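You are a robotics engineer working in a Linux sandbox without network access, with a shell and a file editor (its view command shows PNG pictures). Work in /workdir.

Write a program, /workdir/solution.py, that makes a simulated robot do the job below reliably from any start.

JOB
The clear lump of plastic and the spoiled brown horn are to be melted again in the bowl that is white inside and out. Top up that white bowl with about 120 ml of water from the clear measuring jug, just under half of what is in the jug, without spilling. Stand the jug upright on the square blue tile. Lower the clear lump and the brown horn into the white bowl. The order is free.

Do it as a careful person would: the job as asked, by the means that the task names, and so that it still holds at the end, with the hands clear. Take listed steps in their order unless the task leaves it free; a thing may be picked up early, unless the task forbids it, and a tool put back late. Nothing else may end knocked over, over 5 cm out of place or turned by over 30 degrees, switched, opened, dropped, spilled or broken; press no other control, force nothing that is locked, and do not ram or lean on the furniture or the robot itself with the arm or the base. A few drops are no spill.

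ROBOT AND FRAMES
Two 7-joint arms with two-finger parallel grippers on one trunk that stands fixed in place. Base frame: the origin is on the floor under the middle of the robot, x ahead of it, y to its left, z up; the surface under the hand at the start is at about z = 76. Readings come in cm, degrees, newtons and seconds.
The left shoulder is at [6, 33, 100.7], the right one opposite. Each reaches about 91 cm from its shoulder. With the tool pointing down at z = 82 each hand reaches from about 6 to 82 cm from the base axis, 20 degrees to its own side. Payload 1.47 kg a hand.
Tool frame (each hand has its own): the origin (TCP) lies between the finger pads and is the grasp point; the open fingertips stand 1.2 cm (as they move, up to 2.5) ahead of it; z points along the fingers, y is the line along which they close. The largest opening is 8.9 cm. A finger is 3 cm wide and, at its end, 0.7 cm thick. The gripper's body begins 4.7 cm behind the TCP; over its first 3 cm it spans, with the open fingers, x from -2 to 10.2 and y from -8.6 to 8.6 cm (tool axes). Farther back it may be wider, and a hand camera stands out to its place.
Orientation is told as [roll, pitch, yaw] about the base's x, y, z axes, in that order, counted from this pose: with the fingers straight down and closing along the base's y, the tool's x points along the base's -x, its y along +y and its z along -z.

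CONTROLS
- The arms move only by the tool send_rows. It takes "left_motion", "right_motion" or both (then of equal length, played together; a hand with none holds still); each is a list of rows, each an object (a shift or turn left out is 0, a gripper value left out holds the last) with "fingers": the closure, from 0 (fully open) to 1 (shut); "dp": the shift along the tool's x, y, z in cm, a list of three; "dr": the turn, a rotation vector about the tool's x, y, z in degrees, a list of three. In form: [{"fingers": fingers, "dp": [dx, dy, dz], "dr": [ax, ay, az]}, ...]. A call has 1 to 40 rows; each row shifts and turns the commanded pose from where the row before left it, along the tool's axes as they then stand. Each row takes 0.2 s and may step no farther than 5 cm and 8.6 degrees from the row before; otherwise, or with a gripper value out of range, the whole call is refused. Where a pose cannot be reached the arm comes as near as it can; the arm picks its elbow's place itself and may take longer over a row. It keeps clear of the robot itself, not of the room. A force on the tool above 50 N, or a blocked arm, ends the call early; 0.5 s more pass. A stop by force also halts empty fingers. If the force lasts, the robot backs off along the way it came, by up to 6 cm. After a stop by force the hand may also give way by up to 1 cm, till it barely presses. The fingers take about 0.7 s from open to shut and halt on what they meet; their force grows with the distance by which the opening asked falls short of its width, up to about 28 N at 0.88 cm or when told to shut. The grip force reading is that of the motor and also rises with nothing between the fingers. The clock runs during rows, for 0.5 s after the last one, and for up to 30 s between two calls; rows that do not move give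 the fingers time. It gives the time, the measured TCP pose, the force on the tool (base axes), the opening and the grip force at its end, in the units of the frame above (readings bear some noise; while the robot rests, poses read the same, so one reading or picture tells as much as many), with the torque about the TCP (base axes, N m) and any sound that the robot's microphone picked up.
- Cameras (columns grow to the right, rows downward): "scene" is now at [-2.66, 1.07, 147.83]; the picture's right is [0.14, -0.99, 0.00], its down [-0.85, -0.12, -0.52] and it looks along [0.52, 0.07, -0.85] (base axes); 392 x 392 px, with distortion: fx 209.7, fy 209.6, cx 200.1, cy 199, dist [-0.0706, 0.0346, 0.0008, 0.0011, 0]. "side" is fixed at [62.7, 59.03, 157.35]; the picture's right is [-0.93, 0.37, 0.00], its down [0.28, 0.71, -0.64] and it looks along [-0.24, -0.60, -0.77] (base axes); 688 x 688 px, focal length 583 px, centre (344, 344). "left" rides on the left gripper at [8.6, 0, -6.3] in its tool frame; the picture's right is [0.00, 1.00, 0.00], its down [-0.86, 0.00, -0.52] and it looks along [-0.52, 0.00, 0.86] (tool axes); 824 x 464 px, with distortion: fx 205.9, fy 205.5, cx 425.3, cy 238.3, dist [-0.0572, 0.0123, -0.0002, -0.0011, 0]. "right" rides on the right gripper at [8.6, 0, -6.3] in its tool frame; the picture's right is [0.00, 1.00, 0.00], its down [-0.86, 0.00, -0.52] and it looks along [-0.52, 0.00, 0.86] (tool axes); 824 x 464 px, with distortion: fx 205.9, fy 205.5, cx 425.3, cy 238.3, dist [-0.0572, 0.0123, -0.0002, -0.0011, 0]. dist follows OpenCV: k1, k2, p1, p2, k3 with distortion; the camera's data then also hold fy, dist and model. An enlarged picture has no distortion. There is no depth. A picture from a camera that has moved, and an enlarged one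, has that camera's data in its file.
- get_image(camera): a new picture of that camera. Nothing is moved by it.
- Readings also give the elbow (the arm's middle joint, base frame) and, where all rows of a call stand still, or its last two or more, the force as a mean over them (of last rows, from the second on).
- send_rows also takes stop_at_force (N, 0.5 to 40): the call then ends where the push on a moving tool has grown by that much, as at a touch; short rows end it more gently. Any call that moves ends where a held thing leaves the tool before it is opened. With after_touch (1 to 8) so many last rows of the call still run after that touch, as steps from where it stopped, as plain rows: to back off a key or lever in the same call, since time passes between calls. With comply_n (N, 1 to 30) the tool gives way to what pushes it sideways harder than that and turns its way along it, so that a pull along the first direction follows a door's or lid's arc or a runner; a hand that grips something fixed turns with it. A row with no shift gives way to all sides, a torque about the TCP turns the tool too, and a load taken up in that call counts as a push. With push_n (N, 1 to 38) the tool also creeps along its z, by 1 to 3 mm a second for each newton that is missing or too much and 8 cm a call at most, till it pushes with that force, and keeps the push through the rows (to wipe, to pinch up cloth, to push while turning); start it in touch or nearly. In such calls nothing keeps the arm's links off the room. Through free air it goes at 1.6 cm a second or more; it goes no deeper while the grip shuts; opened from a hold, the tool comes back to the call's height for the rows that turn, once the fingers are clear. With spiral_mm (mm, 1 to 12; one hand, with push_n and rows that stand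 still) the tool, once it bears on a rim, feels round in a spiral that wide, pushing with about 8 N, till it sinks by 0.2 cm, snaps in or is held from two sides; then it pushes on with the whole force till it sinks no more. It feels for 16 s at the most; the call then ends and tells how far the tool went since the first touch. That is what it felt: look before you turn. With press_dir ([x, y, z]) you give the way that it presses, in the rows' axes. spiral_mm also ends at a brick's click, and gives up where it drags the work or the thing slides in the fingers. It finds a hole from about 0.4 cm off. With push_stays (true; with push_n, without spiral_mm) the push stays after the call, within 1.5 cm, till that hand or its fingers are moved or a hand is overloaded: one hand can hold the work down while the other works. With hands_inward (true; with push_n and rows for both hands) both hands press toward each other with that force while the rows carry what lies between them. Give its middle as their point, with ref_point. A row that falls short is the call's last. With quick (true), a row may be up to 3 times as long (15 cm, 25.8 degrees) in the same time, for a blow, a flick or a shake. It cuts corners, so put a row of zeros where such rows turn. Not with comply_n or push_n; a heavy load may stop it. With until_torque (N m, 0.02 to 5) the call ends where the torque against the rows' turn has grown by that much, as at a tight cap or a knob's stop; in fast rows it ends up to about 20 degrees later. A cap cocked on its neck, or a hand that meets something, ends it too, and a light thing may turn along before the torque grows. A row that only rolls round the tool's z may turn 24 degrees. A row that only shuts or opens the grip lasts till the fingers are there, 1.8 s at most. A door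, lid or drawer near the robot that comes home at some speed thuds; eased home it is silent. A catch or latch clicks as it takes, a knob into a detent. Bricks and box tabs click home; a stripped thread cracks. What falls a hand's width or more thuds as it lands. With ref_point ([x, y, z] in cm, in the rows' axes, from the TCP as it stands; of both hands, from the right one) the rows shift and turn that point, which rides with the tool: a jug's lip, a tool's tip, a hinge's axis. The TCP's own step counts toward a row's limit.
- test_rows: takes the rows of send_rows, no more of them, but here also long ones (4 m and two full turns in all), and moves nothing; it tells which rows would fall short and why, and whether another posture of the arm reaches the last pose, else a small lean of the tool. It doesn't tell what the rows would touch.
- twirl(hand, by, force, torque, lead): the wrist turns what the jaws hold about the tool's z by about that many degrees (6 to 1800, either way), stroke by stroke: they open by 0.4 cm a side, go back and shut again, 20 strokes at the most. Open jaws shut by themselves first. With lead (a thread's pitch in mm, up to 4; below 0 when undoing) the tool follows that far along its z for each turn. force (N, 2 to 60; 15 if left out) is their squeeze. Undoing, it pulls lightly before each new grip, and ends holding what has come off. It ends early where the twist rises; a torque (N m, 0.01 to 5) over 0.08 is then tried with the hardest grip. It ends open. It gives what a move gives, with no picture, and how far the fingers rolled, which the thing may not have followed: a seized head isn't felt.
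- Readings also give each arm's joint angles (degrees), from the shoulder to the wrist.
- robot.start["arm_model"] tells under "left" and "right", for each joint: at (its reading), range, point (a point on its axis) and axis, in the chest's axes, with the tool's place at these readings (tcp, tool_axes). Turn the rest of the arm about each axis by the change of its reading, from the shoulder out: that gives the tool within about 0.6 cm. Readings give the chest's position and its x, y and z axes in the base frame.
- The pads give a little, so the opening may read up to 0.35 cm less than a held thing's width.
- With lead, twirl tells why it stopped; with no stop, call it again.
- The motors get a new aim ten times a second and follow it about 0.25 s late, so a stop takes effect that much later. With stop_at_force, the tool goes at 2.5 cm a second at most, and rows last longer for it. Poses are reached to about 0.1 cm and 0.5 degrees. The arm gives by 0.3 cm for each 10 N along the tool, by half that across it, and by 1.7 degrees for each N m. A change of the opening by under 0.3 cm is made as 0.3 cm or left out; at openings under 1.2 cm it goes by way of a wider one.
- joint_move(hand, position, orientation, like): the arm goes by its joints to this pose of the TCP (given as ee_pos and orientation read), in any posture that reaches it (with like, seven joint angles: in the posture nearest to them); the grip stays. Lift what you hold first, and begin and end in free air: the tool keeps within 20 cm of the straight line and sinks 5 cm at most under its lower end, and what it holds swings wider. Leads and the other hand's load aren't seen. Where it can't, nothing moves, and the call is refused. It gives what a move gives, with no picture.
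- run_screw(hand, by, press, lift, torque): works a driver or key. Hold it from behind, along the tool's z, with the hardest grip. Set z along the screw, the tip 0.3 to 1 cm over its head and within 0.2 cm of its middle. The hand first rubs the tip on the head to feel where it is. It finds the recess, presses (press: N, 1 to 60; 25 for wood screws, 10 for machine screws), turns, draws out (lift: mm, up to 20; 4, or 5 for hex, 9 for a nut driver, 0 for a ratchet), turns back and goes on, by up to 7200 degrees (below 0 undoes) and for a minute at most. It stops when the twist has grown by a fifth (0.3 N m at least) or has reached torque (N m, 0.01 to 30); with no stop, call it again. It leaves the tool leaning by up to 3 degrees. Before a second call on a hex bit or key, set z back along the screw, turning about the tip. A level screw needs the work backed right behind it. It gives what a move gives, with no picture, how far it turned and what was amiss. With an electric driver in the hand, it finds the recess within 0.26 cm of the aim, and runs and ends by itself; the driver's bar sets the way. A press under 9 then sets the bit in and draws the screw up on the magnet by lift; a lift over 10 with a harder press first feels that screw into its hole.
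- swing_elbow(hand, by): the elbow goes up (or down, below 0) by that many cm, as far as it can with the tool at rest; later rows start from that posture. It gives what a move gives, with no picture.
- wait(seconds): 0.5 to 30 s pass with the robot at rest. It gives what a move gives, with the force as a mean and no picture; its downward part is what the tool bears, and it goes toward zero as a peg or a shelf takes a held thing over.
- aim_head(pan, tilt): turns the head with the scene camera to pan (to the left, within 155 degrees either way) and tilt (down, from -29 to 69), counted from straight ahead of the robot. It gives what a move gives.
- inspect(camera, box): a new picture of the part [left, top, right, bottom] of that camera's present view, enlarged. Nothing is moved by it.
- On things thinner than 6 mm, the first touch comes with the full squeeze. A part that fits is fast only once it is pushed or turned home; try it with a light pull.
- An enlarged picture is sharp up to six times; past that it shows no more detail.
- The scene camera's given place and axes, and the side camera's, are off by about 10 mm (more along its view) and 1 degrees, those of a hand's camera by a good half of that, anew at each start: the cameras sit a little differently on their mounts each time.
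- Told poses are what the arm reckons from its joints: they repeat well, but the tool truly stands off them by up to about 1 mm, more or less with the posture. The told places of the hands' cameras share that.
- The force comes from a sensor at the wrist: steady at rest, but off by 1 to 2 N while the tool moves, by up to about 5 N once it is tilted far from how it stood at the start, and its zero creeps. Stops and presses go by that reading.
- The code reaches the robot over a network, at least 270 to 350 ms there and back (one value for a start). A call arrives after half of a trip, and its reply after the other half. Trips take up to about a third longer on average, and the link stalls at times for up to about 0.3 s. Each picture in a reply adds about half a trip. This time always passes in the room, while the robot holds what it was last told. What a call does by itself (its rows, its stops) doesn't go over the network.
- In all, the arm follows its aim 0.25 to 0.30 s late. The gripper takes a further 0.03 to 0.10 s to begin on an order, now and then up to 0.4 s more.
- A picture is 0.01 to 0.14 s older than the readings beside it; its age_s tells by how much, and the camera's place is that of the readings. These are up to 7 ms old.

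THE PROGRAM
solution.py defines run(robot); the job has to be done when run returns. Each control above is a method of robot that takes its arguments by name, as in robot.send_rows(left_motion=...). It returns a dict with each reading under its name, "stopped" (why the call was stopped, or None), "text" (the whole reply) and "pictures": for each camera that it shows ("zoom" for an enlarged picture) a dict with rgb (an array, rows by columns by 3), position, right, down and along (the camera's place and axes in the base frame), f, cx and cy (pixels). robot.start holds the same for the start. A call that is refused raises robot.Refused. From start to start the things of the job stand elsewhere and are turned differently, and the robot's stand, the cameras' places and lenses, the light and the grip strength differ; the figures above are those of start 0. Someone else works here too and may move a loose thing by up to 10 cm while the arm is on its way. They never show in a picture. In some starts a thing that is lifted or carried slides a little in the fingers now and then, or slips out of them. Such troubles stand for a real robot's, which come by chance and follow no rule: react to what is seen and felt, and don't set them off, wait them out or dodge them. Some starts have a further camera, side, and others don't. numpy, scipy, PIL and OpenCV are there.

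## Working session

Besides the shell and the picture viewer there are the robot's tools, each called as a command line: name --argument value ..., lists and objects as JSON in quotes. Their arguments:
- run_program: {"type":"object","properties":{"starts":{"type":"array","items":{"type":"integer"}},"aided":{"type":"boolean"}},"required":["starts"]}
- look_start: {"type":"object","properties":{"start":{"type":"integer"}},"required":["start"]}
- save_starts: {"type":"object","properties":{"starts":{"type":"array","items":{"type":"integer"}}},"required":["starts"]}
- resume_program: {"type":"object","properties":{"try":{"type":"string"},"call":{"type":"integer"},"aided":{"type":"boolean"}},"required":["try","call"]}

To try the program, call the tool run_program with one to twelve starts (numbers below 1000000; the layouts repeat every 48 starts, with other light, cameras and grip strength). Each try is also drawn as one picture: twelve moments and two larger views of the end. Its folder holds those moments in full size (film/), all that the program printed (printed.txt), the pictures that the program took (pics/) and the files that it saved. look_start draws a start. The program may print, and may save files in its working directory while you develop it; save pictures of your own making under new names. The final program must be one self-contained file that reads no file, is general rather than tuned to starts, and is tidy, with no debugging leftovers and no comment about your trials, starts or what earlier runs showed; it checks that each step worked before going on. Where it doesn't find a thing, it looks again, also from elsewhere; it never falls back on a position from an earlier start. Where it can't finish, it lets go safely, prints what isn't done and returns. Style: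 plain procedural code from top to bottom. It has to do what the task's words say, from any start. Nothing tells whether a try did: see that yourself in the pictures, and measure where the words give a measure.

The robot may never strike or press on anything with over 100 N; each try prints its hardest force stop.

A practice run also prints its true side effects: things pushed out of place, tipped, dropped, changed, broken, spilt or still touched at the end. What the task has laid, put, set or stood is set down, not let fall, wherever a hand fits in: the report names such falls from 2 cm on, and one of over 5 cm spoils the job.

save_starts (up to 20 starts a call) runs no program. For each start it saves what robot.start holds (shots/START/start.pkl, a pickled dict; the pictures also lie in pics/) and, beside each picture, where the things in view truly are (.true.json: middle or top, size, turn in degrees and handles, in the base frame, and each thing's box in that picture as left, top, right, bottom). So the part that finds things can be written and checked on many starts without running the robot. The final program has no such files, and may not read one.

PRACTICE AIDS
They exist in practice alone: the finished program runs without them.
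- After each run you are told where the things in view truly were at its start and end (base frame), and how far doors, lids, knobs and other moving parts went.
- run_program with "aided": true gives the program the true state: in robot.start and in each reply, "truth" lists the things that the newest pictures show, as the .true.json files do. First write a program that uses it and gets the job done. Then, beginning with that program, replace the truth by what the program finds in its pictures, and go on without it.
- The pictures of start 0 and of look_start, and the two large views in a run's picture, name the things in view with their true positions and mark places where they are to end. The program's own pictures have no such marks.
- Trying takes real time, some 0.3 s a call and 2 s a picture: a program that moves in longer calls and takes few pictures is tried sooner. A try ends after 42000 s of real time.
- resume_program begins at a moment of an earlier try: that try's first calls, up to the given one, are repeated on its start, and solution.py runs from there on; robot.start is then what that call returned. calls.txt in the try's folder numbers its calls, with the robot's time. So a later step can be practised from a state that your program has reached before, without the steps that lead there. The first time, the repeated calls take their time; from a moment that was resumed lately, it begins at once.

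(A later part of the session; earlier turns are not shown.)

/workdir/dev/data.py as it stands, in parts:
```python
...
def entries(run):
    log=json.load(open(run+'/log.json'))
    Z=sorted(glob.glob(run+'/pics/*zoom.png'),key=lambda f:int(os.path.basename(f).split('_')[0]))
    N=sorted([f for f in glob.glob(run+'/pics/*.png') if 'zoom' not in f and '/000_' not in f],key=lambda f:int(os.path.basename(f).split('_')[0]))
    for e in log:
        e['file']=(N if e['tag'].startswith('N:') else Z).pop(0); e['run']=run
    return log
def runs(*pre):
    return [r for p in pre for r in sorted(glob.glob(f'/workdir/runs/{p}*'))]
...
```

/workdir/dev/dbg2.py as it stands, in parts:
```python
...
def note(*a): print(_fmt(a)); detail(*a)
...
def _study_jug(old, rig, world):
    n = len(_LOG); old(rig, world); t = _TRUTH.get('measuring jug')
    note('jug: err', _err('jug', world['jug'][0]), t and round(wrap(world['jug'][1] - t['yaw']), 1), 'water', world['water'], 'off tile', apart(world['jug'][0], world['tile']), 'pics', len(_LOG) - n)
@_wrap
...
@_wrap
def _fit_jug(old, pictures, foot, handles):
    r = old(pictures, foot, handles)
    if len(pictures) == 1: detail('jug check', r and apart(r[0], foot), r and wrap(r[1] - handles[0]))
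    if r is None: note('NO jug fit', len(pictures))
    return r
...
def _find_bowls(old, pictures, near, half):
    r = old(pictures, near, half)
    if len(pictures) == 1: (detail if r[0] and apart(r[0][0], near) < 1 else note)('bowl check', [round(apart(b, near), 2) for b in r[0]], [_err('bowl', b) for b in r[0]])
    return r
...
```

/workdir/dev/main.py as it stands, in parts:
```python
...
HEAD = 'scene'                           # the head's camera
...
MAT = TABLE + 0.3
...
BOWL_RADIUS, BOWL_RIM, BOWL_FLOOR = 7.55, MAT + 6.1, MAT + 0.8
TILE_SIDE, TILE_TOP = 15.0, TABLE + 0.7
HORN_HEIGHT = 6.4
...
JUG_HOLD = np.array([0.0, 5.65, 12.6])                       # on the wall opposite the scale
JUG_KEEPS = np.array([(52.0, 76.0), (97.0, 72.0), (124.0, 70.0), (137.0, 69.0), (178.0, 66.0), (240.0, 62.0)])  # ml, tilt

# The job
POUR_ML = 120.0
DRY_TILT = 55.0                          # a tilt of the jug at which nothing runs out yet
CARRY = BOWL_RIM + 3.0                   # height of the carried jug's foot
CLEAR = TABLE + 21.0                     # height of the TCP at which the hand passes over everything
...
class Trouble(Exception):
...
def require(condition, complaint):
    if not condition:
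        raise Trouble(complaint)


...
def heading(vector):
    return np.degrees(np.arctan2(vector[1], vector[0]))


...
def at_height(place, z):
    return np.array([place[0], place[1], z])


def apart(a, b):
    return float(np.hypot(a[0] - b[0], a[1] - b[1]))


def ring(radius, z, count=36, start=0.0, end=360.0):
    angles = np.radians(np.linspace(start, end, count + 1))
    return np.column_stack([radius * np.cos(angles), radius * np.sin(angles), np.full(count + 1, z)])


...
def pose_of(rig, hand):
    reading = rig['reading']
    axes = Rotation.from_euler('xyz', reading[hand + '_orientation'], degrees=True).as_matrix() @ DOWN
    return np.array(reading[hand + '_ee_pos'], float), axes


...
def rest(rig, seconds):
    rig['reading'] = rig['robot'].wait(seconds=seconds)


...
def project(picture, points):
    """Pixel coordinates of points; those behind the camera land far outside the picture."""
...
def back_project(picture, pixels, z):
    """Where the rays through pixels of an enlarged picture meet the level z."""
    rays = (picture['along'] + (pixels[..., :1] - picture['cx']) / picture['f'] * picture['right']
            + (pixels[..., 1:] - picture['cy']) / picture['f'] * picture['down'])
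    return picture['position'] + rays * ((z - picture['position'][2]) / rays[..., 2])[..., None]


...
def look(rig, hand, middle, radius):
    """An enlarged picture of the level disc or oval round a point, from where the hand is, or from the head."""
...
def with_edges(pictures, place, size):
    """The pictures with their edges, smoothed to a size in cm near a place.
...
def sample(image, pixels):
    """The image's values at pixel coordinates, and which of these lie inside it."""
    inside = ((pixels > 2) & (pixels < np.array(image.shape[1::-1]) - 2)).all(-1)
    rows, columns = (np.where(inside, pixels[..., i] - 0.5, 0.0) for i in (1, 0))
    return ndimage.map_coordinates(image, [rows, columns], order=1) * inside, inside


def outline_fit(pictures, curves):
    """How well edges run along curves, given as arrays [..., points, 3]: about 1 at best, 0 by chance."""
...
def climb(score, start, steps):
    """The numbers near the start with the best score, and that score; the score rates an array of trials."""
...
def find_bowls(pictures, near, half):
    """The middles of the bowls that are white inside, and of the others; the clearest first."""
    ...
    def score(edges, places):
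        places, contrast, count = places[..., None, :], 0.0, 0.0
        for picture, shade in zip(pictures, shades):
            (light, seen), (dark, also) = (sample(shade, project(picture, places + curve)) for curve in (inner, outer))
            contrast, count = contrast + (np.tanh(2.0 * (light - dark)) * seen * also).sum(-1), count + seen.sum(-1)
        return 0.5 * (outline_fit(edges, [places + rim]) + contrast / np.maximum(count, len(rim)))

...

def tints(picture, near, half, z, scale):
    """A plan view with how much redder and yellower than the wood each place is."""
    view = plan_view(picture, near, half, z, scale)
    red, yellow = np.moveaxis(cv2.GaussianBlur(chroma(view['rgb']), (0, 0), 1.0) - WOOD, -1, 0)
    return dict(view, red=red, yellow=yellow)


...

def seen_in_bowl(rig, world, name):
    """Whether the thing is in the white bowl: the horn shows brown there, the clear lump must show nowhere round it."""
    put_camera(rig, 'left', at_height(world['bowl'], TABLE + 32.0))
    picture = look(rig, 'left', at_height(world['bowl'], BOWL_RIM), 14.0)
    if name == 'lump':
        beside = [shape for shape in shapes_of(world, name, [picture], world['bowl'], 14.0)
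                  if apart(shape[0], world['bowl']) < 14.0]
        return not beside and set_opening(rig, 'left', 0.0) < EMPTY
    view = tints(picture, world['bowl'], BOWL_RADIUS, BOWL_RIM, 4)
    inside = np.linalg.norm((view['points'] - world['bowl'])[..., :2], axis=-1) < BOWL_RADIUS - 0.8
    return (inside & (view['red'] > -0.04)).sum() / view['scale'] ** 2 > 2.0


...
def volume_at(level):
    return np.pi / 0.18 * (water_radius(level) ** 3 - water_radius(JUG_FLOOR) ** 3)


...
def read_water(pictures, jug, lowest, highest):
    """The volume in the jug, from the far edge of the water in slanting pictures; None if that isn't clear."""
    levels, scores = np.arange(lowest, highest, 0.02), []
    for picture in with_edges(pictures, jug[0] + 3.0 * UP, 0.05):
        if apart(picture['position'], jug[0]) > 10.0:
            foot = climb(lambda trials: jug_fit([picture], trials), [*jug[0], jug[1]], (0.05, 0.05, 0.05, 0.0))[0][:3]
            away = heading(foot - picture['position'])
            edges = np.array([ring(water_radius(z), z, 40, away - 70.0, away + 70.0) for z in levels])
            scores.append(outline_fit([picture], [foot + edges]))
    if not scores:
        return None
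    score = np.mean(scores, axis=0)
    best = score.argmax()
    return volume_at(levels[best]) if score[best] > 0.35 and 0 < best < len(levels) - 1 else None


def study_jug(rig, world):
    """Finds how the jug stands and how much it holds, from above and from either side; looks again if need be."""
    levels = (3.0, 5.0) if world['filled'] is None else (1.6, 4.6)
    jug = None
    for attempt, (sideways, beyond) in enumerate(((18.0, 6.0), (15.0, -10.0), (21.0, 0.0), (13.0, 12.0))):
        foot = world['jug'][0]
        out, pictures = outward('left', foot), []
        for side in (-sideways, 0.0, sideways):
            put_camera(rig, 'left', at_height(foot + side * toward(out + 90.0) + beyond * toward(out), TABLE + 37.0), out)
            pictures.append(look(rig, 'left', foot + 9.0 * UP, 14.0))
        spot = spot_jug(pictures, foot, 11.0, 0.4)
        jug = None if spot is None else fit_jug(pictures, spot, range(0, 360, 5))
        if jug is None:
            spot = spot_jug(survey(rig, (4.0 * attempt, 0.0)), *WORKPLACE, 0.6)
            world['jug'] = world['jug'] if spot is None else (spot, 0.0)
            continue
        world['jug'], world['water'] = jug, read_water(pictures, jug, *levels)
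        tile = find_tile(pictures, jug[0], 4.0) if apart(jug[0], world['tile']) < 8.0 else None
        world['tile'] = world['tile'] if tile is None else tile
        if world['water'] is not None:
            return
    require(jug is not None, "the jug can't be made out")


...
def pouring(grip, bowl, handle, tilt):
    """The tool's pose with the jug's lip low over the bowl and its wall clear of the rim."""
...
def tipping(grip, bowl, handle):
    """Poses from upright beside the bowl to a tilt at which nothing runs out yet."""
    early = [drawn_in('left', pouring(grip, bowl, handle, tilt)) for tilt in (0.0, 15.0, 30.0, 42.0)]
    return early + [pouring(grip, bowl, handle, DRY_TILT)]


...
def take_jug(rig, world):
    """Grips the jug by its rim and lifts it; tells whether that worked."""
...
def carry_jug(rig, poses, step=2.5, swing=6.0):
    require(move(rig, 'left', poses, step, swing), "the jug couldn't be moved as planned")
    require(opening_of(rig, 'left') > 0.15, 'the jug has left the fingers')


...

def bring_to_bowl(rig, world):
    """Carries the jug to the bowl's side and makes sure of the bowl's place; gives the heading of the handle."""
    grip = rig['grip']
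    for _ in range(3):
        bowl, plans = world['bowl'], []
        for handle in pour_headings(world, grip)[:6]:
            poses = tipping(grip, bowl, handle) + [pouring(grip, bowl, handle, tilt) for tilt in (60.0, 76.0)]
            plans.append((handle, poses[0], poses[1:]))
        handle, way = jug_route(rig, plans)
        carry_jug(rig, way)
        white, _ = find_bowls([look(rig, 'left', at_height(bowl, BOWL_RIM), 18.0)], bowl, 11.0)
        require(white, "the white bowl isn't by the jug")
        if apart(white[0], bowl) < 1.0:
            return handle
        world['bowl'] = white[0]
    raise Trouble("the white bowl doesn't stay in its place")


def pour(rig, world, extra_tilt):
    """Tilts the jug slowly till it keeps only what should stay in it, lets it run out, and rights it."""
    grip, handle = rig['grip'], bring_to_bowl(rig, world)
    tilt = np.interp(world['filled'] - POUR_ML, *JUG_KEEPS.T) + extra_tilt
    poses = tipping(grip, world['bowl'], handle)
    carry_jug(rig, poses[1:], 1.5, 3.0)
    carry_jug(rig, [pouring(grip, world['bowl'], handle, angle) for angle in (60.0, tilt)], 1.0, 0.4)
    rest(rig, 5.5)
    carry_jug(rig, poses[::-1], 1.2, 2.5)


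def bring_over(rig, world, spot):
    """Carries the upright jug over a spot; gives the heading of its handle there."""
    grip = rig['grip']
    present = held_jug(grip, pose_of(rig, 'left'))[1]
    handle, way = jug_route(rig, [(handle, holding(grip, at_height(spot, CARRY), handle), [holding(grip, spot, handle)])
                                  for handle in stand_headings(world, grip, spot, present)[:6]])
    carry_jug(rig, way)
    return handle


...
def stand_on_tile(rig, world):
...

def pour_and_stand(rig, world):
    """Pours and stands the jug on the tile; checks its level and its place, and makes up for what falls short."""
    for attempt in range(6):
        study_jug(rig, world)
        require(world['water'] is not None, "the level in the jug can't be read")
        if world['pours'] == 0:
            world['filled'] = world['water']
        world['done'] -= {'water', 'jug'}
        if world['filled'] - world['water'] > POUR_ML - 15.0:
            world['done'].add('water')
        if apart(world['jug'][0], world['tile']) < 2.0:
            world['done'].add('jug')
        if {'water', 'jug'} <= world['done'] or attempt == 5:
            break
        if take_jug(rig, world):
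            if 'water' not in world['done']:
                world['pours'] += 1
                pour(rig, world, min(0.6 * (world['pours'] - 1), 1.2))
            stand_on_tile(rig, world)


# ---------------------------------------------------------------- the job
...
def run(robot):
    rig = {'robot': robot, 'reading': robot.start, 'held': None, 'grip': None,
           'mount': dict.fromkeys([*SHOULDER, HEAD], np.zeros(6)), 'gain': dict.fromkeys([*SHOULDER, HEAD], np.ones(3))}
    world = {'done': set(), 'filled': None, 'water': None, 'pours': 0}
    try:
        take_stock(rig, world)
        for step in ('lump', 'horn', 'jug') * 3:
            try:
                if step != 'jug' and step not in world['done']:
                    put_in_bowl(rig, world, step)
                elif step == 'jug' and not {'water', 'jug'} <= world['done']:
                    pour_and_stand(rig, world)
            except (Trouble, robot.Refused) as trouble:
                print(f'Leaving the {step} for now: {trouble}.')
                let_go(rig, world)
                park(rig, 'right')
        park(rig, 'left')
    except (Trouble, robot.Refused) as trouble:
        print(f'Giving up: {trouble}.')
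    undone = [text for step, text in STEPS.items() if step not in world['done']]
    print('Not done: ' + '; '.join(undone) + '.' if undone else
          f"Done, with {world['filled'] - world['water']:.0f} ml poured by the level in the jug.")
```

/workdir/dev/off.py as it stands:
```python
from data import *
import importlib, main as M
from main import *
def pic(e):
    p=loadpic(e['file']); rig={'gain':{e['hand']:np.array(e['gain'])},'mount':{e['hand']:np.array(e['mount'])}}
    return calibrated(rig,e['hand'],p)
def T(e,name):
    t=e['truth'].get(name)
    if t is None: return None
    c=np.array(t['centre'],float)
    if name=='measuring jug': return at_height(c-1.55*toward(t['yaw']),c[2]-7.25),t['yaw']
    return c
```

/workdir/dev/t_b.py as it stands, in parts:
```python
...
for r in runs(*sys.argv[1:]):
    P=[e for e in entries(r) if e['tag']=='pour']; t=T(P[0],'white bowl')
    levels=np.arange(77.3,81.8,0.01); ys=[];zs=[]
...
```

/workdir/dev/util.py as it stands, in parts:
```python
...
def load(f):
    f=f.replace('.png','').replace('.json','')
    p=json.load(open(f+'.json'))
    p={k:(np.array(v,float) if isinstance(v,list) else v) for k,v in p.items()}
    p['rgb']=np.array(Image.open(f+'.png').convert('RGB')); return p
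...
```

View /tmp/a.png

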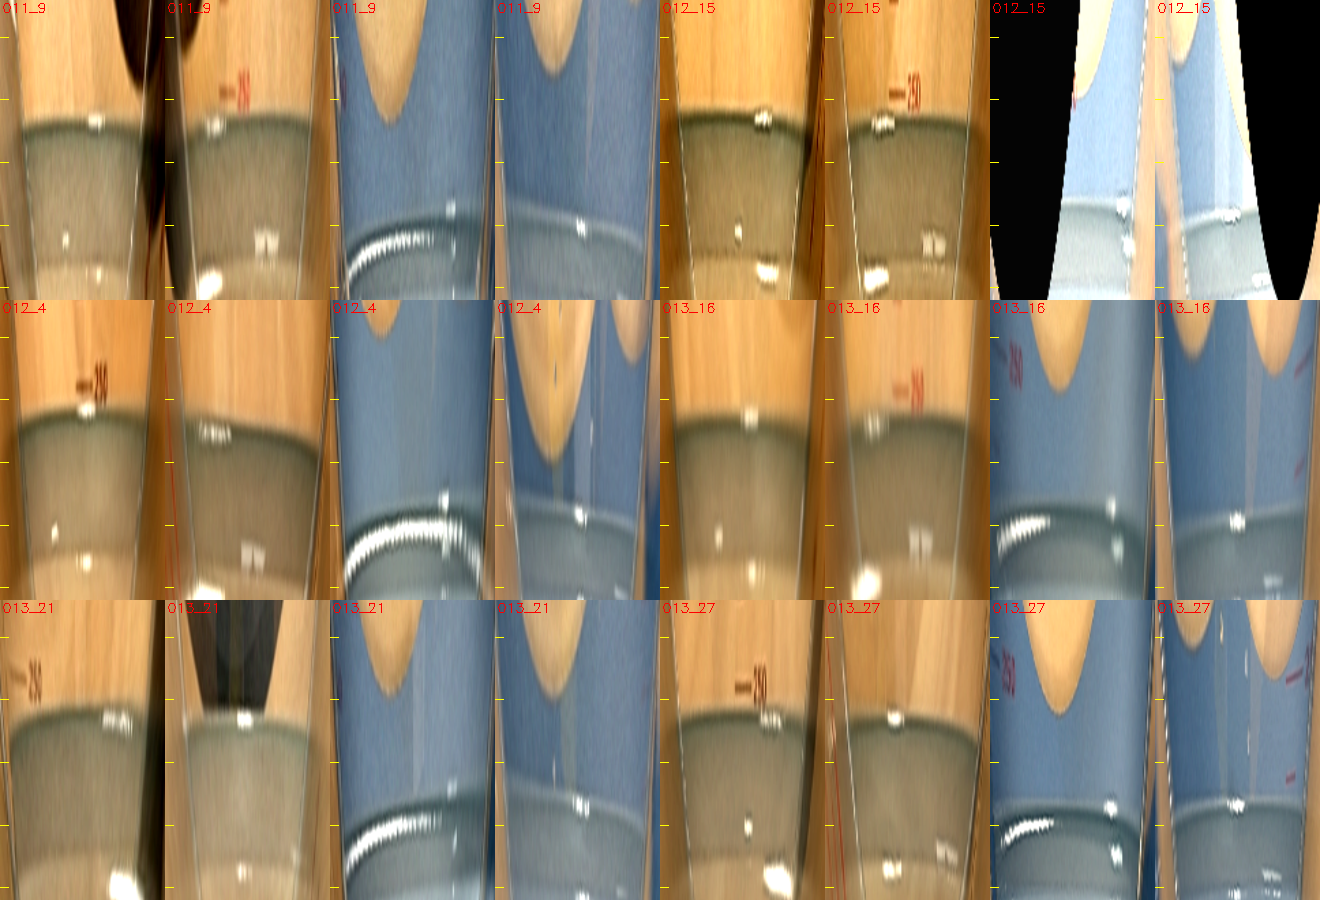

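```bash
cd /workdir/dev && cat > t_b2.py <<'E'
from off import *
from scipy.optimize import least_squares
import sys
def edge_pts(p,mid,r,z,a0,a1,sign,span=0.45,n=60):
    # radial search for strongest signed edge of red channel on plane z
    shade=np.log(cv2.GaussianBlur(p['rgb'][...,0].astype(np.float32),(0,0),0.8)+10)
    rs=np.arange(r-span,r+span,0.01)
    arcs=np.array([ring(q,z-mid[2],n,a0,a1) for q in rs])+mid; px=project(p,arcs)
    prof,ins=sample(shade,px); d=sign*np.gradient(prof,rs,axis=0); k=d.argmax(0); j=np.arange(n+1)
    ok=(d[k,j]>0.5)&(k>2)&(k<len(rs)-3)&ins.all(0)
    return px[k,j][ok]
def circ(xy):
    f=lambda q:np.hypot(*(xy-q[:2]).T)-q[2]
    s=least_squares(f,[*xy.mean(0),6.7],loss='cauchy',f_scale=0.03); return s.x,np.median(np.abs(s.fun))
for r in runs(*sys.argv[1:]):
    for k,e in enumerate(entries(r)):
        if e['tag']!='seen_in_bowl': continue
        p=pic(e); t=T(e,'white bowl'); w,_=find_bowls([p],t,3.0); mid=w[0]
        rim=edge_pts(p,mid,7.55,82.4,0,360,-1); c,res=circ(back_project(p,rim,82.4)[:,:2]); mid=np.array([*c[:2],MAT])
        s=[]
        for z in (78.9,79.7):
            pts=edge_pts(p,mid,6.65,z,0,360,1,0.4)
            if len(pts)>20: q,res2=circ(back_project(p,pts,z)[:,:2]); s.append((z,len(pts),round(q[2],3),round(apart(q,c),2),round(res2,3)))
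        print(r[-11:],k+1,'rim',round(c[2],3),round(res,3),*[tuple(map(float,x)) for x in s])
E
python3 t_b2.py 011 012 013; python3 - <<'E'
import numpy as np
x,y,z=np.meshgrid(np.arange(-6,6,.05),np.arange(-6,6,.05),np.arange(.425,14.5,.05),indexing='ij')
ins=np.hypot(x,y)<4.83+.06*z
for lip in (5.7,6.9):
    print(lip,[(t,round(float((ins&((x+lip)*np.sin(np.radians(t))+(z-14.5)*np.cos(np.radians(t))<0)).sum()*.05**3))) for t in (58,60,62,65,66,68,69,70,72)])
E
python3 -c "
import json,glob
d=json.load(open(glob.glob('/workdir/shots/0/pics/*scene*.true.json')[0]))
for t in (d if isinstance(d,list) else d.get('things',d)): 
    if 'bowl' in t['name'] or 'jug' in t['name'] or 'horn' in t['name']: print(t)"
```

```text
/011_start0 12 rim 7.581 0.006
/011_start0 16 rim 7.575 0.007 (78.9, 60.0, 6.61, 0.02, 0.007) (79.7, 60.0, 6.428, 0.03, 0.007)
/011_start9 12 rim 7.545 0.01
/011_start9 16 rim 7.544 0.01 (78.9, 60.0, 6.59, 0.02, 0.007) (79.7, 60.0, 6.411, 0.05, 0.008)
012_start12 12 rim 7.506 0.007
012_start12 16 rim 7.506 0.007 (78.9, 61.0, 6.555, 0.01, 0.008) (79.7, 61.0, 6.377, 0.03, 0.007)
012_start15 12 rim 7.558 0.009
012_start15 16 rim 7.542 0.007 (78.9, 61.0, 6.607, 0.01, 0.008) (79.7, 61.0, 6.425, 0.02, 0.006)
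012_start16 12 rim 7.557 0.008
012_start21 11 rim 7.494 0.009
012_start21 17 rim 7.491 0.009 (78.9, 61.0, 6.508, 0.02, 0.009) (79.7, 59.0, 6.333, 0.04, 0.007)
012_start27 13 rim 7.552 0.007
012_start27 20 rim 7.535 0.007 (78.9, 61.0, 6.555, 0.0, 0.006) (79.7, 61.0, 6.373, 0.08, 0.005)
/012_start4 12 rim 7.521 0.015
/012_start4 16 rim 7.523 0.013 (78.9, 60.0, 6.585, 0.0, 0.008) (79.7, 60.0, 6.404, 0.01, 0.008)
013_start16 12 rim 7.533 0.011 (78.9, 61.0, 6.532, 0.01, 0.005) (79.7, 61.0, 6.361, 0.06, 0.005)
013_start16 42 rim 7.523 0.007 (78.9, 50.0, 6.904, 0.1, 0.008) (79.7, 60.0, 6.719, 0.03, 0.008)
013_start21 13 rim 7.495 0.009 (78.9, 61.0, 6.507, 0.02, 0.007) (79.7, 59.0, 6.332, 0.04, 0.008)
013_start21 41 rim 7.491 0.008 (78.9, 51.0, 6.85, 0.01, 0.006) (79.7, 61.0, 6.663, 0.02, 0.008)
013_start27 16 rim 7.51 0.005 (78.9, 61.0, 6.535, 0.01, 0.006) (79.7, 54.0, 6.356, 0.08, 0.005)
013_start27 44 rim 7.533 0.006 (78.9, 52.0, 6.927, 0.1, 0.013) (79.7, 61.0, 6.738, 0.02, 0.007)
/013_start4 12 rim 7.515 0.015
5.7 [(58, 434), (60, 390), (62, 347), (65, 285), (66, 266), (68, 228), (69, 210), (70, 192), (72, 159)]
6.9 [(58, 300), (60, 257), (62, 218), (65, 163), (66, 146), (68, 115), (69, 100), (70, 87), (72, 62)]
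{'name': 'measuring jug', 'centre': [35.9, 27.2, 83.2], 'size': [17.3, 12.0, 14.5], 'yaw': 47.0, 'tilt': 0, 'foot_top_z': [76.0, 90.5], 'handles': [[41.3, 33.1, 84.0]], 'box': [127, 166, 166, 213]}
{'name': 'white bowl', 'centre': [68.3, 18.8, 79.3], 'size': [15.1, 15.1, 6.1], 'yaw': -58.0, 'tilt': 0, 'foot_top_z': [76.3, 82.4], 'box': [170, 122, 203, 152]}
{'name': 'painted horn', 'centre': [39.8, -11.7, 79.2], 'size': [3.9, 4.2, 6.4], 'yaw': -91.0, 'tilt': 0, 'foot_top_z': [76.0, 82.4], 'box': [246, 190, 255, 208]}
{'name': 'green bowl', 'centre': [65.7, -2.0, 79.3], 'size': [15.2, 15.2, 6.1], 'yaw': -90.0, 'tilt': 0, 'foot_top_z': [76.3, 82.4], 'box': [214, 130, 249, 161]}
```

```bash
cd /workdir/dev
python3 - <<'E'
from off import *
R=pickle.load(open('/tmp/w.pkl','rb')); L=np.arange(0.8,5.6,0.02)
def flank(s,fr):
    m=(L>1.6)&(L<5.0); k=np.where(m,s,-1).argmax()
    j=k+np.argmax(s[k:]<fr*s[k]); return L[j]
for n,tile,jug,out in R:
    s=np.mean([d['owns'] for d in out],0); j=np.mean([d['joints'] for d in out],0)
    print(n,tile,round(volume_at(L[np.where((L>1.6)&(L<5),s,-1).argmax()])),[round(volume_at(flank(x,f)-0.2)) for x in (s,j) for f in (0.6,)],[round(volume_at(flank(d['owns'],.6)-0.2)) for d in out])
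E
```

```text
011_start0 False 254 [256, 261] [256, 258]
011_start0 False 254 [258, 261] [254, 259]
011_start0 True 152 [158, 156] [156, 158]
011_start0 True 136 [141, 146] [142, 136]
011_start9 False 254 [258, 250] [253, 261]
011_start9 False 254 [256, 246] [253, 259]
011_start9 True 105 [135, 136] [127, 141]
012_start12 False 251 [254, 251] [250, 256]
012_start12 False 254 [256, 253] [254, 258]
012_start12 True 133 [139, 139] [130, 144]
012_start15 False 259 [259, 266] [262, 256]
012_start15 False 262 [262, 269] [267, 256]
012_start15 True 141 [136, 128] [141, 130]
012_start16 False 254 [262, 267] [266, 250]
012_start16 False 259 [262, 259] [266, 261]
012_start16 False 147 [153, 152] [153, 152]
012_start16 True 142 [153, 153] [149, 153]
012_start21 False 262 [269, 264] [272, 266]
012_start21 False 262 [269, 266] [270, 264]
012_start21 True 121 [153, 153] [149, 160]
012_start27 False 259 [262, 261] [266, 258]
012_start27 False 259 [262, 261] [266, 258]
012_start27 False 153 [160, 152] [164, 146]
012_start27 True 142 [142, 144] [133, 147]
012_start4 False 254 [262, 262] [267, 250]
012_start4 False 253 [262, 262] [267, 248]
012_start4 True 116 [132, 130] [124, 142]
013_start16 False 258 [261, 259] [262, 261]
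013_start16 False 254 [261, 267] [264, 253]
013_start16 True 135 [135, 135] [141, 130]
013_start21 False 262 [269, 264] [272, 264]
013_start21 False 264 [269, 262] [270, 264]
013_start21 True 128 [160, 158] [155, 163]
013_start27 False 259 [261, 262] [264, 256]
013_start27 False 259 [262, 259] [264, 258]
013_start27 True 142 [141, 136] [135, 144]
013_start4 False 254 [264, 262] [267, 250]
013_start4 False 253 [262, 262] [266, 248]
013_start4 True 125 [132, 132] [124, 135]
```

```bash
cd /workdir/dev && python3 - <<'E'
s=open('main.py').read()
def rep(a,b,n=1):
    global s
    assert s.count(a)==n,(a,s.count(a)); s=s.replace(a,b)
def between(a,b,new):
    global s
    i=s.index(a); j=s.index(b,i); s=s[:i]+new+s[j:]
between("JUG_KEEPS =","\n\n# The job","JUG_KEEPS = np.array([(52.0, 76.5), (97.0, 72.5), (137.0, 69.5), (178.0, 66.5), (240.0, 62.5), (275.0, 60.5)])  # ml, tilt")
rep("TILE_SIDE,","BOWL_ML_PER_CM = 140.0\nTILE_SIDE,") if False else None
rep("TILE_SIDE, TILE_TOP = ","BOWL_ML_PER_CM = 141.0\nTILE_SIDE, TILE_TOP = ")
rep("POUR_ML = 120.0\n","POUR_ML = 120.0\nHELD_BACK_ML = 14.0                      # what the first go aims short by, as water can't be taken out again\n")
rep('''def tints(''','''def bowl_level(rig, bowl):
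    """The height of the water in the white bowl, from where its far wall darkens as the head sees it; or None."""
    picture = look(rig, HEAD, at_height(bowl, BOWL_RIM), 14.0)
    white, others = find_bowls([picture], bowl, 5.0)
    if not white + others:
        return None
    edges, rim = with_edges([picture], bowl, 0.08), ring(BOWL_RADIUS, BOWL_RIM - MAT, 72)
    middle, _ = climb(lambda trials: outline_fit(edges, [trials[:, None] + rim]), (white + others)[0], (0.06, 0.06, 0.0))
    heights, away = np.arange(1.6, 5.4, 0.01), heading(middle - picture['position'])
    arcs = middle + np.array([ring(6.06 + 0.19 * z, z, 40, away - 60.0, away + 40.0) for z in heights])
    shade = np.log(cv2.GaussianBlur(picture['rgb'][..., 0].astype(np.float32), (0, 0), 0.8) + 10.0)
    steps = np.tanh(np.gradient(sample(shade, project(picture, arcs))[0], heights, axis=0)).mean(1)
    steps = ndimage.gaussian_filter1d(steps, 5.0)
    return heights[steps.argmax()] if steps.max() > np.median(steps) + 0.15 else None


def tints(''')
between("    score = np.mean(scores, axis=0)\n","\n\ndef study_jug",'''    score = np.mean(scores, axis=0)
    best = np.where(levels < highest, score, 0.0).argmax()
    above = best + np.argmax(score[best:] < 0.6 * score[best])
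    return volume_at(levels[above] - 0.26) if score[best] > 0.35 and 0 < best < above else None
''')
rep("levels, scores = np.arange(lowest, highest, 0.02), []","levels, scores = np.arange(lowest, highest + 0.6, 0.02), []")
rep('''"""The volume in the jug, from the far edge of the water in slanting pictures; None if that isn't clear."""''',
    '''"""The volume in the jug, from the upper side of the water's far edge in slanting pictures; or None."""''')
between("def pour(rig","def bring_over(",'''def tilt_keeping(volume):
    return np.interp(volume, *JUG_KEEPS.T)


def tip_jug(rig, bowl, handle, tilt):
    """Tilts the jug slowly, lets it run out and rights it; gives the tilt that the arm reached."""
    grip = rig['grip']
    poses = tipping(grip, bowl, handle)
    carry_jug(rig, poses[1:], 1.5, 3.0)
    carry_jug(rig, [pouring(grip, bowl, handle, angle) for angle in (60.0, tilt)], 1.0, 0.4)
    rest(rig, 5.5)
    reached = np.degrees(np.arccos((pose_of(rig, 'left')[1] @ grip[1].T)[2, 2]))
    carry_jug(rig, poses[::-1], 1.2, 2.5)
    return reached


def pour(rig, world):
    """Pours in goes, tilting further each time by what the rise in the bowl shows to be lacking.

    Where the bowl's level can't be read, the tilt alone decides, and the amount is left to be read off the jug.
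    """
    handle = bring_to_bowl(rig, world)
    earlier, first_level = world['poured'], bowl_level(rig, world['bowl'])
    full_tilt = tilt_keeping(world['filled'] - POUR_ML)
    tilt = tilt_keeping(world['filled'] - POUR_ML + HELD_BACK_ML)
    if first_level is None:
        tilt = full_tilt + min(0.5 * world['pours'], 1.0)
    world['pours'] += 1
    for _ in range(6):
        world['poured'] = None
        reached = tip_jug(rig, world['bowl'], handle, tilt)
        level = None if first_level is None else bowl_level(rig, world['bowl'])
        if level is None:
            return
        world['poured'] = earlier + BOWL_ML_PER_CM * (level - first_level)
        if world['poured'] > POUR_ML - 7.0:
            return
        tilt = min(reached + min(full_tilt - tilt_keeping(world['filled'] - world['poured']), 3.5), 80.0)
        handle = bring_to_bowl(rig, world, handle)


''')
rep('''def bring_to_bowl(rig, world):
    """Carries the jug to the bowl's side and makes sure of the bowl's place; gives the heading of the handle."""''',
'''def bring_to_bowl(rig, world, *kept):
    """Carries the jug to the bowl's side and makes sure of the bowl's place; gives the heading of the handle."""''') if False else None
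rep("handle = bring_to_bowl(rig, world, handle)","handle = bring_to_bowl(rig, world)")
between("def pour_and_stand(","\n\n# ----",'''def pour_and_stand(rig, world):
    """Pours and stands the jug on the tile; checks the amount and the place, and makes up for what falls short."""
    for attempt in range(6):
        study_jug(rig, world)
        if world['pours'] == 0:
            world['filled'] = world['water'] or world['filled']
        elif world['poured'] is None and world['water']:
            world['poured'] = world['filled'] - world['water']
        require(world['filled'] and world['poured'] is not None, "the level in the jug can't be read")
        world['done'] -= {'water', 'jug'}
        if world['poured'] > POUR_ML - 12.0:
            world['done'].add('water')
        if apart(world['jug'][0], world['tile']) < 2.0:
            world['done'].add('jug')
        if {'water', 'jug'} <= world['done'] or attempt == 5:
            break
        if take_jug(rig, world):
            if 'water' not in world['done']:
                pour(rig, world)
            stand_on_tile(rig, world)
''')
rep("levels = (3.0, 5.0) if world['filled'] is None else (1.6, 4.6)","levels = (1.6, 4.6) if world['pours'] else (3.0, 5.0)")
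rep("'water': None, 'pours': 0}","'water': None, 'poured': 0.0, 'pours': 0}")
rep('''f"Done, with {world['filled'] - world['water']:.0f} ml poured by the level in the jug.")''','''f"Done, with about {world['poured']:.0f} ml poured.")''')
rep("            study_jug(rig, world)\n            return\n","            study_jug(rig, world)\n            world['filled'] = world['water']\n            return\n")
open('main.py','w').write(s)
d=open('dbg2.py').read()
d=d.replace("@_wrap\ndef _fit_jug",'''@_wrap
def _tip_jug(old, rig, bowl, handle, tilt):
    got = old(rig, bowl, handle, tilt); note('  tip', tilt, got); return got
@_wrap
def _bowl_level(old, rig, bowl):
    z = old(rig, bowl); more = []
    for wait in _EXTRA:
        rest(rig, wait); more.append(old(rig, bowl))
    note('  level', z, *more); return z
_EXTRA = ()
@_wrap
def _fit_jug''')
d=d.replace("'water', world['water'],","'water', world['water'], 'gone', world['filled'] and world['water'] and world['filled'] - world['water'],")
d=d.replace("    if len(pictures) == 1: (detail if r[0] and","    if len(pictures) == 1 and pictures[0]['hand'] != HEAD: (detail if r[0] and")
open('dbg2.py','w').write(d)
E
python3 - <<'E'
from off import *
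for r in runs('013'):
    P=[e for e in entries(r) if e['tag']=='pour']; t=at_height(T(P[0],'white bowl'),MAT); out=[]
    for e in (P[0],P[1],P[-2],P[-1]):
        M.look=lambda *a:pic(e); z=M.bowl_level(None,t); out.append(z and round(z,2))
    print(r[-11:],*out)
E
(cat main.py dbg2.py; echo "_EXTRA = (1.5, 3.0)") > ../solution.py
```

```text
013_start16 None None 3.18 3.27
013_start21 2.57 2.58 3.29 3.28
013_start27 2.53 2.56 3.31 3.3
/013_start4 None None None 3.29
```

run_program --starts '[4,0,30,33]' --aided true

```text
start 4: the program ran to its end; ended at 280 s after 122 calls; force stops 0; side effects: none; picture: runs/014_start4/film.png
truly, at the start (base frame, cm): measuring jug middle [40.9, 45.7, 83.2], turned -127.0 degrees; white bowl middle [59.0, 22.5, 79.3], turned 6.0 degrees; ceramic tile top [40.0, -23.0, 76.7], turned -95.0 degrees; plastic lump middle [41.5, 5.0, 76.5]; painted horn middle [28.3, -18.4, 79.2], turned 89.0 degrees; ceramic tile middle [40.0, -23.0, 76.3], turned -90.0 degrees; green bowl middle [65.7, -2.0, 79.3], turned -90.0 degrees
truly, at the end (base frame, cm): measuring jug middle [41.2, -22.1, 83.9], turned 33.0 degrees; white bowl middle [59.0, 22.5, 79.3], turned 6.0 degrees; ceramic tile top [40.0, -23.0, 76.7], turned -95.0 degrees; plastic lump middle [58.3, 22.4, 78.3]; painted horn middle [59.5, 18.8, 80.3], turned -160.0 degrees; checked tea towel middle [65.3, 48.3, 77.1], its own corners [[53.9, 56.7, 76.3], [53.7, 55.7, 76.9], [53.1, 55.1, 77.5], [55.0, 57.0, 77.8]], 26% lying open; slotted spoon middle [68.8, 63.5, 77.2], turned 5.0 degrees; thermometer button middle [54.0, -48.4, 77.6], slid to -0.0 (shut 0.0, open 0.2); probe thermometer middle [54.0, -57.0, 76.8], turned -90.0 degrees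; heat gun switch middle [61.5, -60.0, 82.2], slid to 0.0 (shut 0.0, open 1.0); spoon middle [61.5, 70.5, 76.9], turned -9.0 degrees
truly, parts that move: thermometer button slides from 0 (shut) to 2 (open) mm: -0 at the start, -0 to -0 on the way, -0 at the end; heat gun switch slides from 0 (shut) to 10 (open) mm: 0 at the start, 0 to 0 on the way, 0 at the end
jug: err 0.0 -0.10 water 257.57 gone None off tile 69.82 pics 3
pinch lump l True at [41.4,5.0] err 0.1 z 78.69 lean 0 w 0.70
  touch set_down 0.75 w 0.38
pinch horn l True at [28.6,-18.2] err 0.3 z 79.14 lean 0 w 3.20
SHORT 45 carry left stopped in row 17 (left hand): the held thing left the tool; the commanded pose  [48.6,-0.1,82.0] [58.7,21.0,88.6] [34,24,4,111,-2,45,-32]
pinch horn l True at [49.5,-2.9] err 0.6 z 78.98 lean 0 w 3.26
  touch set_down 1.77 w 3.23
jug: err 0.1 -0.10 water 259.18 gone -1.61 off tile 69.82 pics 3
  level 2.70 2.70 2.70
  tip 68.32 68.50
  level 3.44 3.43 3.44
  tip 69.65 69.60
  level 3.56 3.57 3.57
  touch stand_jug 1.54 w 0.61
jug: err 0.0 1.00 water 134.68 gone 124.50 off tile 0.05 pics 3
Done, with about 121 ml poured.
calls 122 pics 37

start 0: the program ran to its end; ended at 294 s after 124 calls; force stops 0; side effects: none; picture: runs/014_start0/film.png
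truly, at the start (base frame, cm): measuring jug middle [35.9, 27.2, 83.2], turned 47.0 degrees; white bowl middle [68.3, 18.8, 79.3], turned -58.0 degrees; ceramic tile top [40.0, -23.0, 76.7], turned -95.0 degrees; plastic lump middle [41.5, 5.0, 76.5]; painted horn middle [39.8, -11.7, 79.2], turned -91.0 degrees; ceramic tile middle [40.0, -23.0, 76.3], turned -90.0 degrees; green bowl middle [65.7, -2.0, 79.3], turned -90.0 degrees
truly, at the end (base frame, cm): measuring jug middle [41.4, -22.5, 83.9], turned 22.0 degrees; white bowl middle [68.3, 18.8, 79.3], turned -58.0 degrees; ceramic tile top [40.0, -23.0, 76.7], turned -95.0 degrees; plastic lump middle [67.6, 19.7, 78.1]; painted horn middle [69.7, 15.4, 80.1], turned -133.0 degrees; checked tea towel middle [65.3, 48.3, 77.1], its own corners [[53.9, 56.7, 76.3], [53.7, 55.7, 76.9], [53.1, 55.1, 77.5], [55.0, 57.0, 77.8]], 26% lying open; slotted spoon middle [68.8, 63.5, 77.2], turned 5.0 degrees; thermometer button middle [54.0, -48.4, 77.6], slid to -0.0 (shut 0.0, open 0.2); probe thermometer middle [54.0, -57.0, 76.8], turned -90.0 degrees; heat gun switch middle [61.5, -60.0, 82.2], slid to 0.0 (shut 0.0, open 1.0); spoon middle [61.5, 70.5, 76.9], turned -9.0 degrees
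truly, parts that move: thermometer button slides from 0 (shut) to 2 (open) mm: -0 at the start, -0 to -0 on the way, -0 at the end; heat gun switch slides from 0 (shut) to 10 (open) mm: 0 at the start, 0 to 0 on the way, 0 at the end
jug: err 0.2 1.20 water 252.76 gone None off tile 49.25 pics 3
pinch lump l True at [41.5,4.9] err 0.1 z 78.61 lean 0 w 0.64
  touch set_down 0.73 w 0.37
pinch horn l True at [39.4,-11.9] err 0.5 z 79.08 lean 0 w 3.20
  touch set_down 1.96 w 3.08
jug: err 0.2 1.20 water 255.97 gone -3.21 off tile 49.25 pics 3
  level 2.62 2.62 2.62
  tip 68.55 68.80
  level 3.21 3.21 3.21
  tip 71.50 71.50
  level 3.24 3.24 3.24
  tip 73.89 74.30
  level 3.70 3.70 3.70
  touch stand_jug 2.41 w 0.53
jug: err 0.2 0.80 water 113.10 gone 142.87 off tile 0.16 pics 3
Done, with about 152 ml poured.
calls 124 pics 39

start 30: the program ran to its end; ended at 470 s after 187 calls; force stops 0; side effects: none; picture: runs/014_start30/film.png
truly, at the start (base frame, cm): measuring jug middle [34.9, 19.9, 83.2], turned 127.0 degrees; white bowl middle [75.4, 20.7, 79.3], turned -24.0 degrees; ceramic tile top [40.0, -28.0, 76.7], turned -95.0 degrees; plastic lump middle [41.5, 0.0, 76.5]; painted horn middle [51.4, -33.5, 79.2], turned -102.0 degrees; ceramic tile middle [40.0, -28.0, 76.3], turned -90.0 degrees
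truly, at the end (base frame, cm): measuring jug middle [41.5, -27.1, 83.9], turned 29.0 degrees; white bowl middle [75.4, 20.7, 79.3], turned -24.0 degrees; ceramic tile top [40.0, -28.0, 76.7], turned -95.0 degrees; plastic lump middle [75.8, 22.3, 78.3]; painted horn middle [77.3, 18.8, 78.8], turned 99.0 degrees; checked tea towel middle [65.3, 43.3, 77.1], its own corners [[53.9, 51.7, 76.3], [53.7, 50.7, 76.9], [53.1, 50.1, 77.5], [55.0, 52.0, 77.8]], 26% lying open; slotted spoon middle [68.8, 58.5, 77.2], turned 5.0 degrees; thermometer button middle [54.0, -53.4, 77.6], slid to -0.0 (shut 0.0, open 0.2); spoon middle [61.5, 65.5, 76.9], turned -9.0 degrees; probe thermometer middle [54.0, -62.0, 76.8], turned -90.0 degrees; heat gun switch middle [61.5, -65.0, 82.2], slid to 0.0 (shut 0.0, open 1.0)
truly, parts that move: thermometer button slides from 0 (shut) to 2 (open) mm: -0 at the start, -0 to -0 on the way, -0 at the end; heat gun switch slides from 0 (shut) to 10 (open) mm: 0 at the start, 0 to 0 on the way, 0 at the end; kettle lid turns from 0 (shut) to 82 (open) degrees: -0 at the start, -0 to -0 on the way, -0 at the end; kitchen scale tare button slides from 0 (shut) to 2 (open) mm: -0 at the start, -0 to -0 on the way, -0 at the end; dial turns from 0 (shut) to 355 (open) degrees: 0 at the start, 0 to 0 on the way, 0 at the end; kettle switch turns from 0 (shut) to 14 (open) degrees: 0 at the start, 0 to 0 on the way, 0 at the end
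jug: err 0.2 0.50 water 247.96 gone None off tile 46.87 pics 3
pinch lump l True at [41.5,0.1] err 0.1 z 78.66 lean 0 w 0.60
  touch set_down 0.69 w 0.48
Leaving the horn for now: the horn is nowhere to be seen.
jug: err 0.2 0.50 water 247.96 gone 0.00 off tile 46.90 pics 3
  level None None None
  tip 70.18 70.60
  touch stand_jug 0.97 w 0.60
SHORT 110 put_camera left  [25.7,-25.0,104.2] [21.0,-25.7,106.7] [45,34,43,66,-23,87,47]
jug: err 0.3 0.80 water 125.41 gone 122.55 off tile 0.38 pics 3
pinch horn r True at [51.0,-33.2] err 0.5 z 79.09 lean 22 w 3.19
  touch set_down 1.57 w 3.04
pinch horn l True at [33.8,0.7] err 0.3 z 79.17 lean 0 w 3.19
  touch set_down 3.83 w 1.63
Done, with about 123 ml poured.
calls 187 pics 66

start 33: the program ran to its end; ended at 258 s after 112 calls; force stops 0; side effects: none; picture: runs/014_start33/film.png
truly, at the start (base frame, cm): measuring jug middle [30.3, 13.3, 83.2], turned -142.0 degrees; white bowl middle [69.1, 14.8, 79.3], turned -160.0 degrees; ceramic tile top [35.0, -33.0, 76.7], turned -95.0 degrees; plastic lump middle [36.5, -5.0, 76.5]; painted horn middle [21.8, -24.9, 79.2], turned 68.0 degrees; checked tea towel middle [60.3, 38.3, 77.1], its own corners [[48.9, 46.7, 76.3], [48.7, 45.7, 76.9], [48.1, 45.1, 77.5], [50.0, 47.0, 77.8]], 26% lying open; ceramic tile middle [35.0, -33.0, 76.3], turned -90.0 degrees; green bowl middle [60.7, -12.0, 79.3], turned -90.0 degrees
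truly, at the end (base frame, cm): measuring jug middle [36.3, -32.3, 83.9], turned 25.0 degrees; white bowl middle [69.1, 14.8, 79.3], turned -160.0 degrees; ceramic tile top [35.0, -33.0, 76.7], turned -95.0 degrees; plastic lump middle [68.5, 14.4, 77.9]; painted horn middle [69.0, 13.9, 81.4], turned 36.0 degrees; checked tea towel middle [60.3, 38.3, 77.1], its own corners [[48.9, 46.7, 76.3], [48.7, 45.7, 76.9], [48.1, 45.1, 77.5], [50.0, 47.0, 77.8]], 26% lying open; slotted spoon middle [63.8, 53.5, 77.2], turned 5.0 degrees; spoon middle [56.5, 60.5, 76.9], turned -9.0 degrees; thermometer button middle [49.0, -58.4, 77.6], slid to -0.0 (shut 0.0, open 0.2); probe thermometer middle [49.0, -67.0, 76.8], turned -90.0 degrees; heat gun switch middle [56.5, -70.0, 82.2], slid to 0.0 (shut 0.0, open 1.0); ceramic tile middle [35.0, -33.0, 76.3], turned -90.0 degrees; heat gun middle [56.5, -71.2, 78.9], turned 90.0 degrees; pellet jar lid middle [82.0, 33.5, 84.2], turned -90.0 degrees; weighing cup middle [78.5, 44.0, 78.5], turned -90.0 degrees
truly, parts that move: thermometer button slides from 0 (shut) to 2 (open) mm: -0 at the start, -0 to -0 on the way, -0 at the end; heat gun switch slides from 0 (shut) to 10 (open) mm: 0 at the start, 0 to 0 on the way, 0 at the end; dial turns from 0 (shut) to 355 (open) degrees: 0 at the start, 0 to 0 on the way, 0 at the end
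jug: err 0.2 -1.00 water 249.56 gone None off tile 47.13 pics 3
pinch lump l True at [36.5,-5.1] err 0.1 z 78.67 lean 0 w 0.72
  touch set_down 0.74 w 0.42
pinch horn l True at [22.1,-24.9] err 0.3 z 79.08 lean 0 w 3.23
  touch set_down 1.85 w 3.23
jug: err 0.3 0.00 water 257.57 gone -8.02 off tile 47.20 pics 3
  level 2.60 2.61 2.61
  tip 68.43 68.10
  level 3.28 3.28 3.29
  tip 69.87 69.80
  level 3.45 3.45 3.45
  touch stand_jug 0.78 w 0.61
jug: err 0.1 -1.20 water 119.25 gone 138.32 off tile 0.25 pics 3
Done, with about 120 ml poured.
calls 112 pics 35
```

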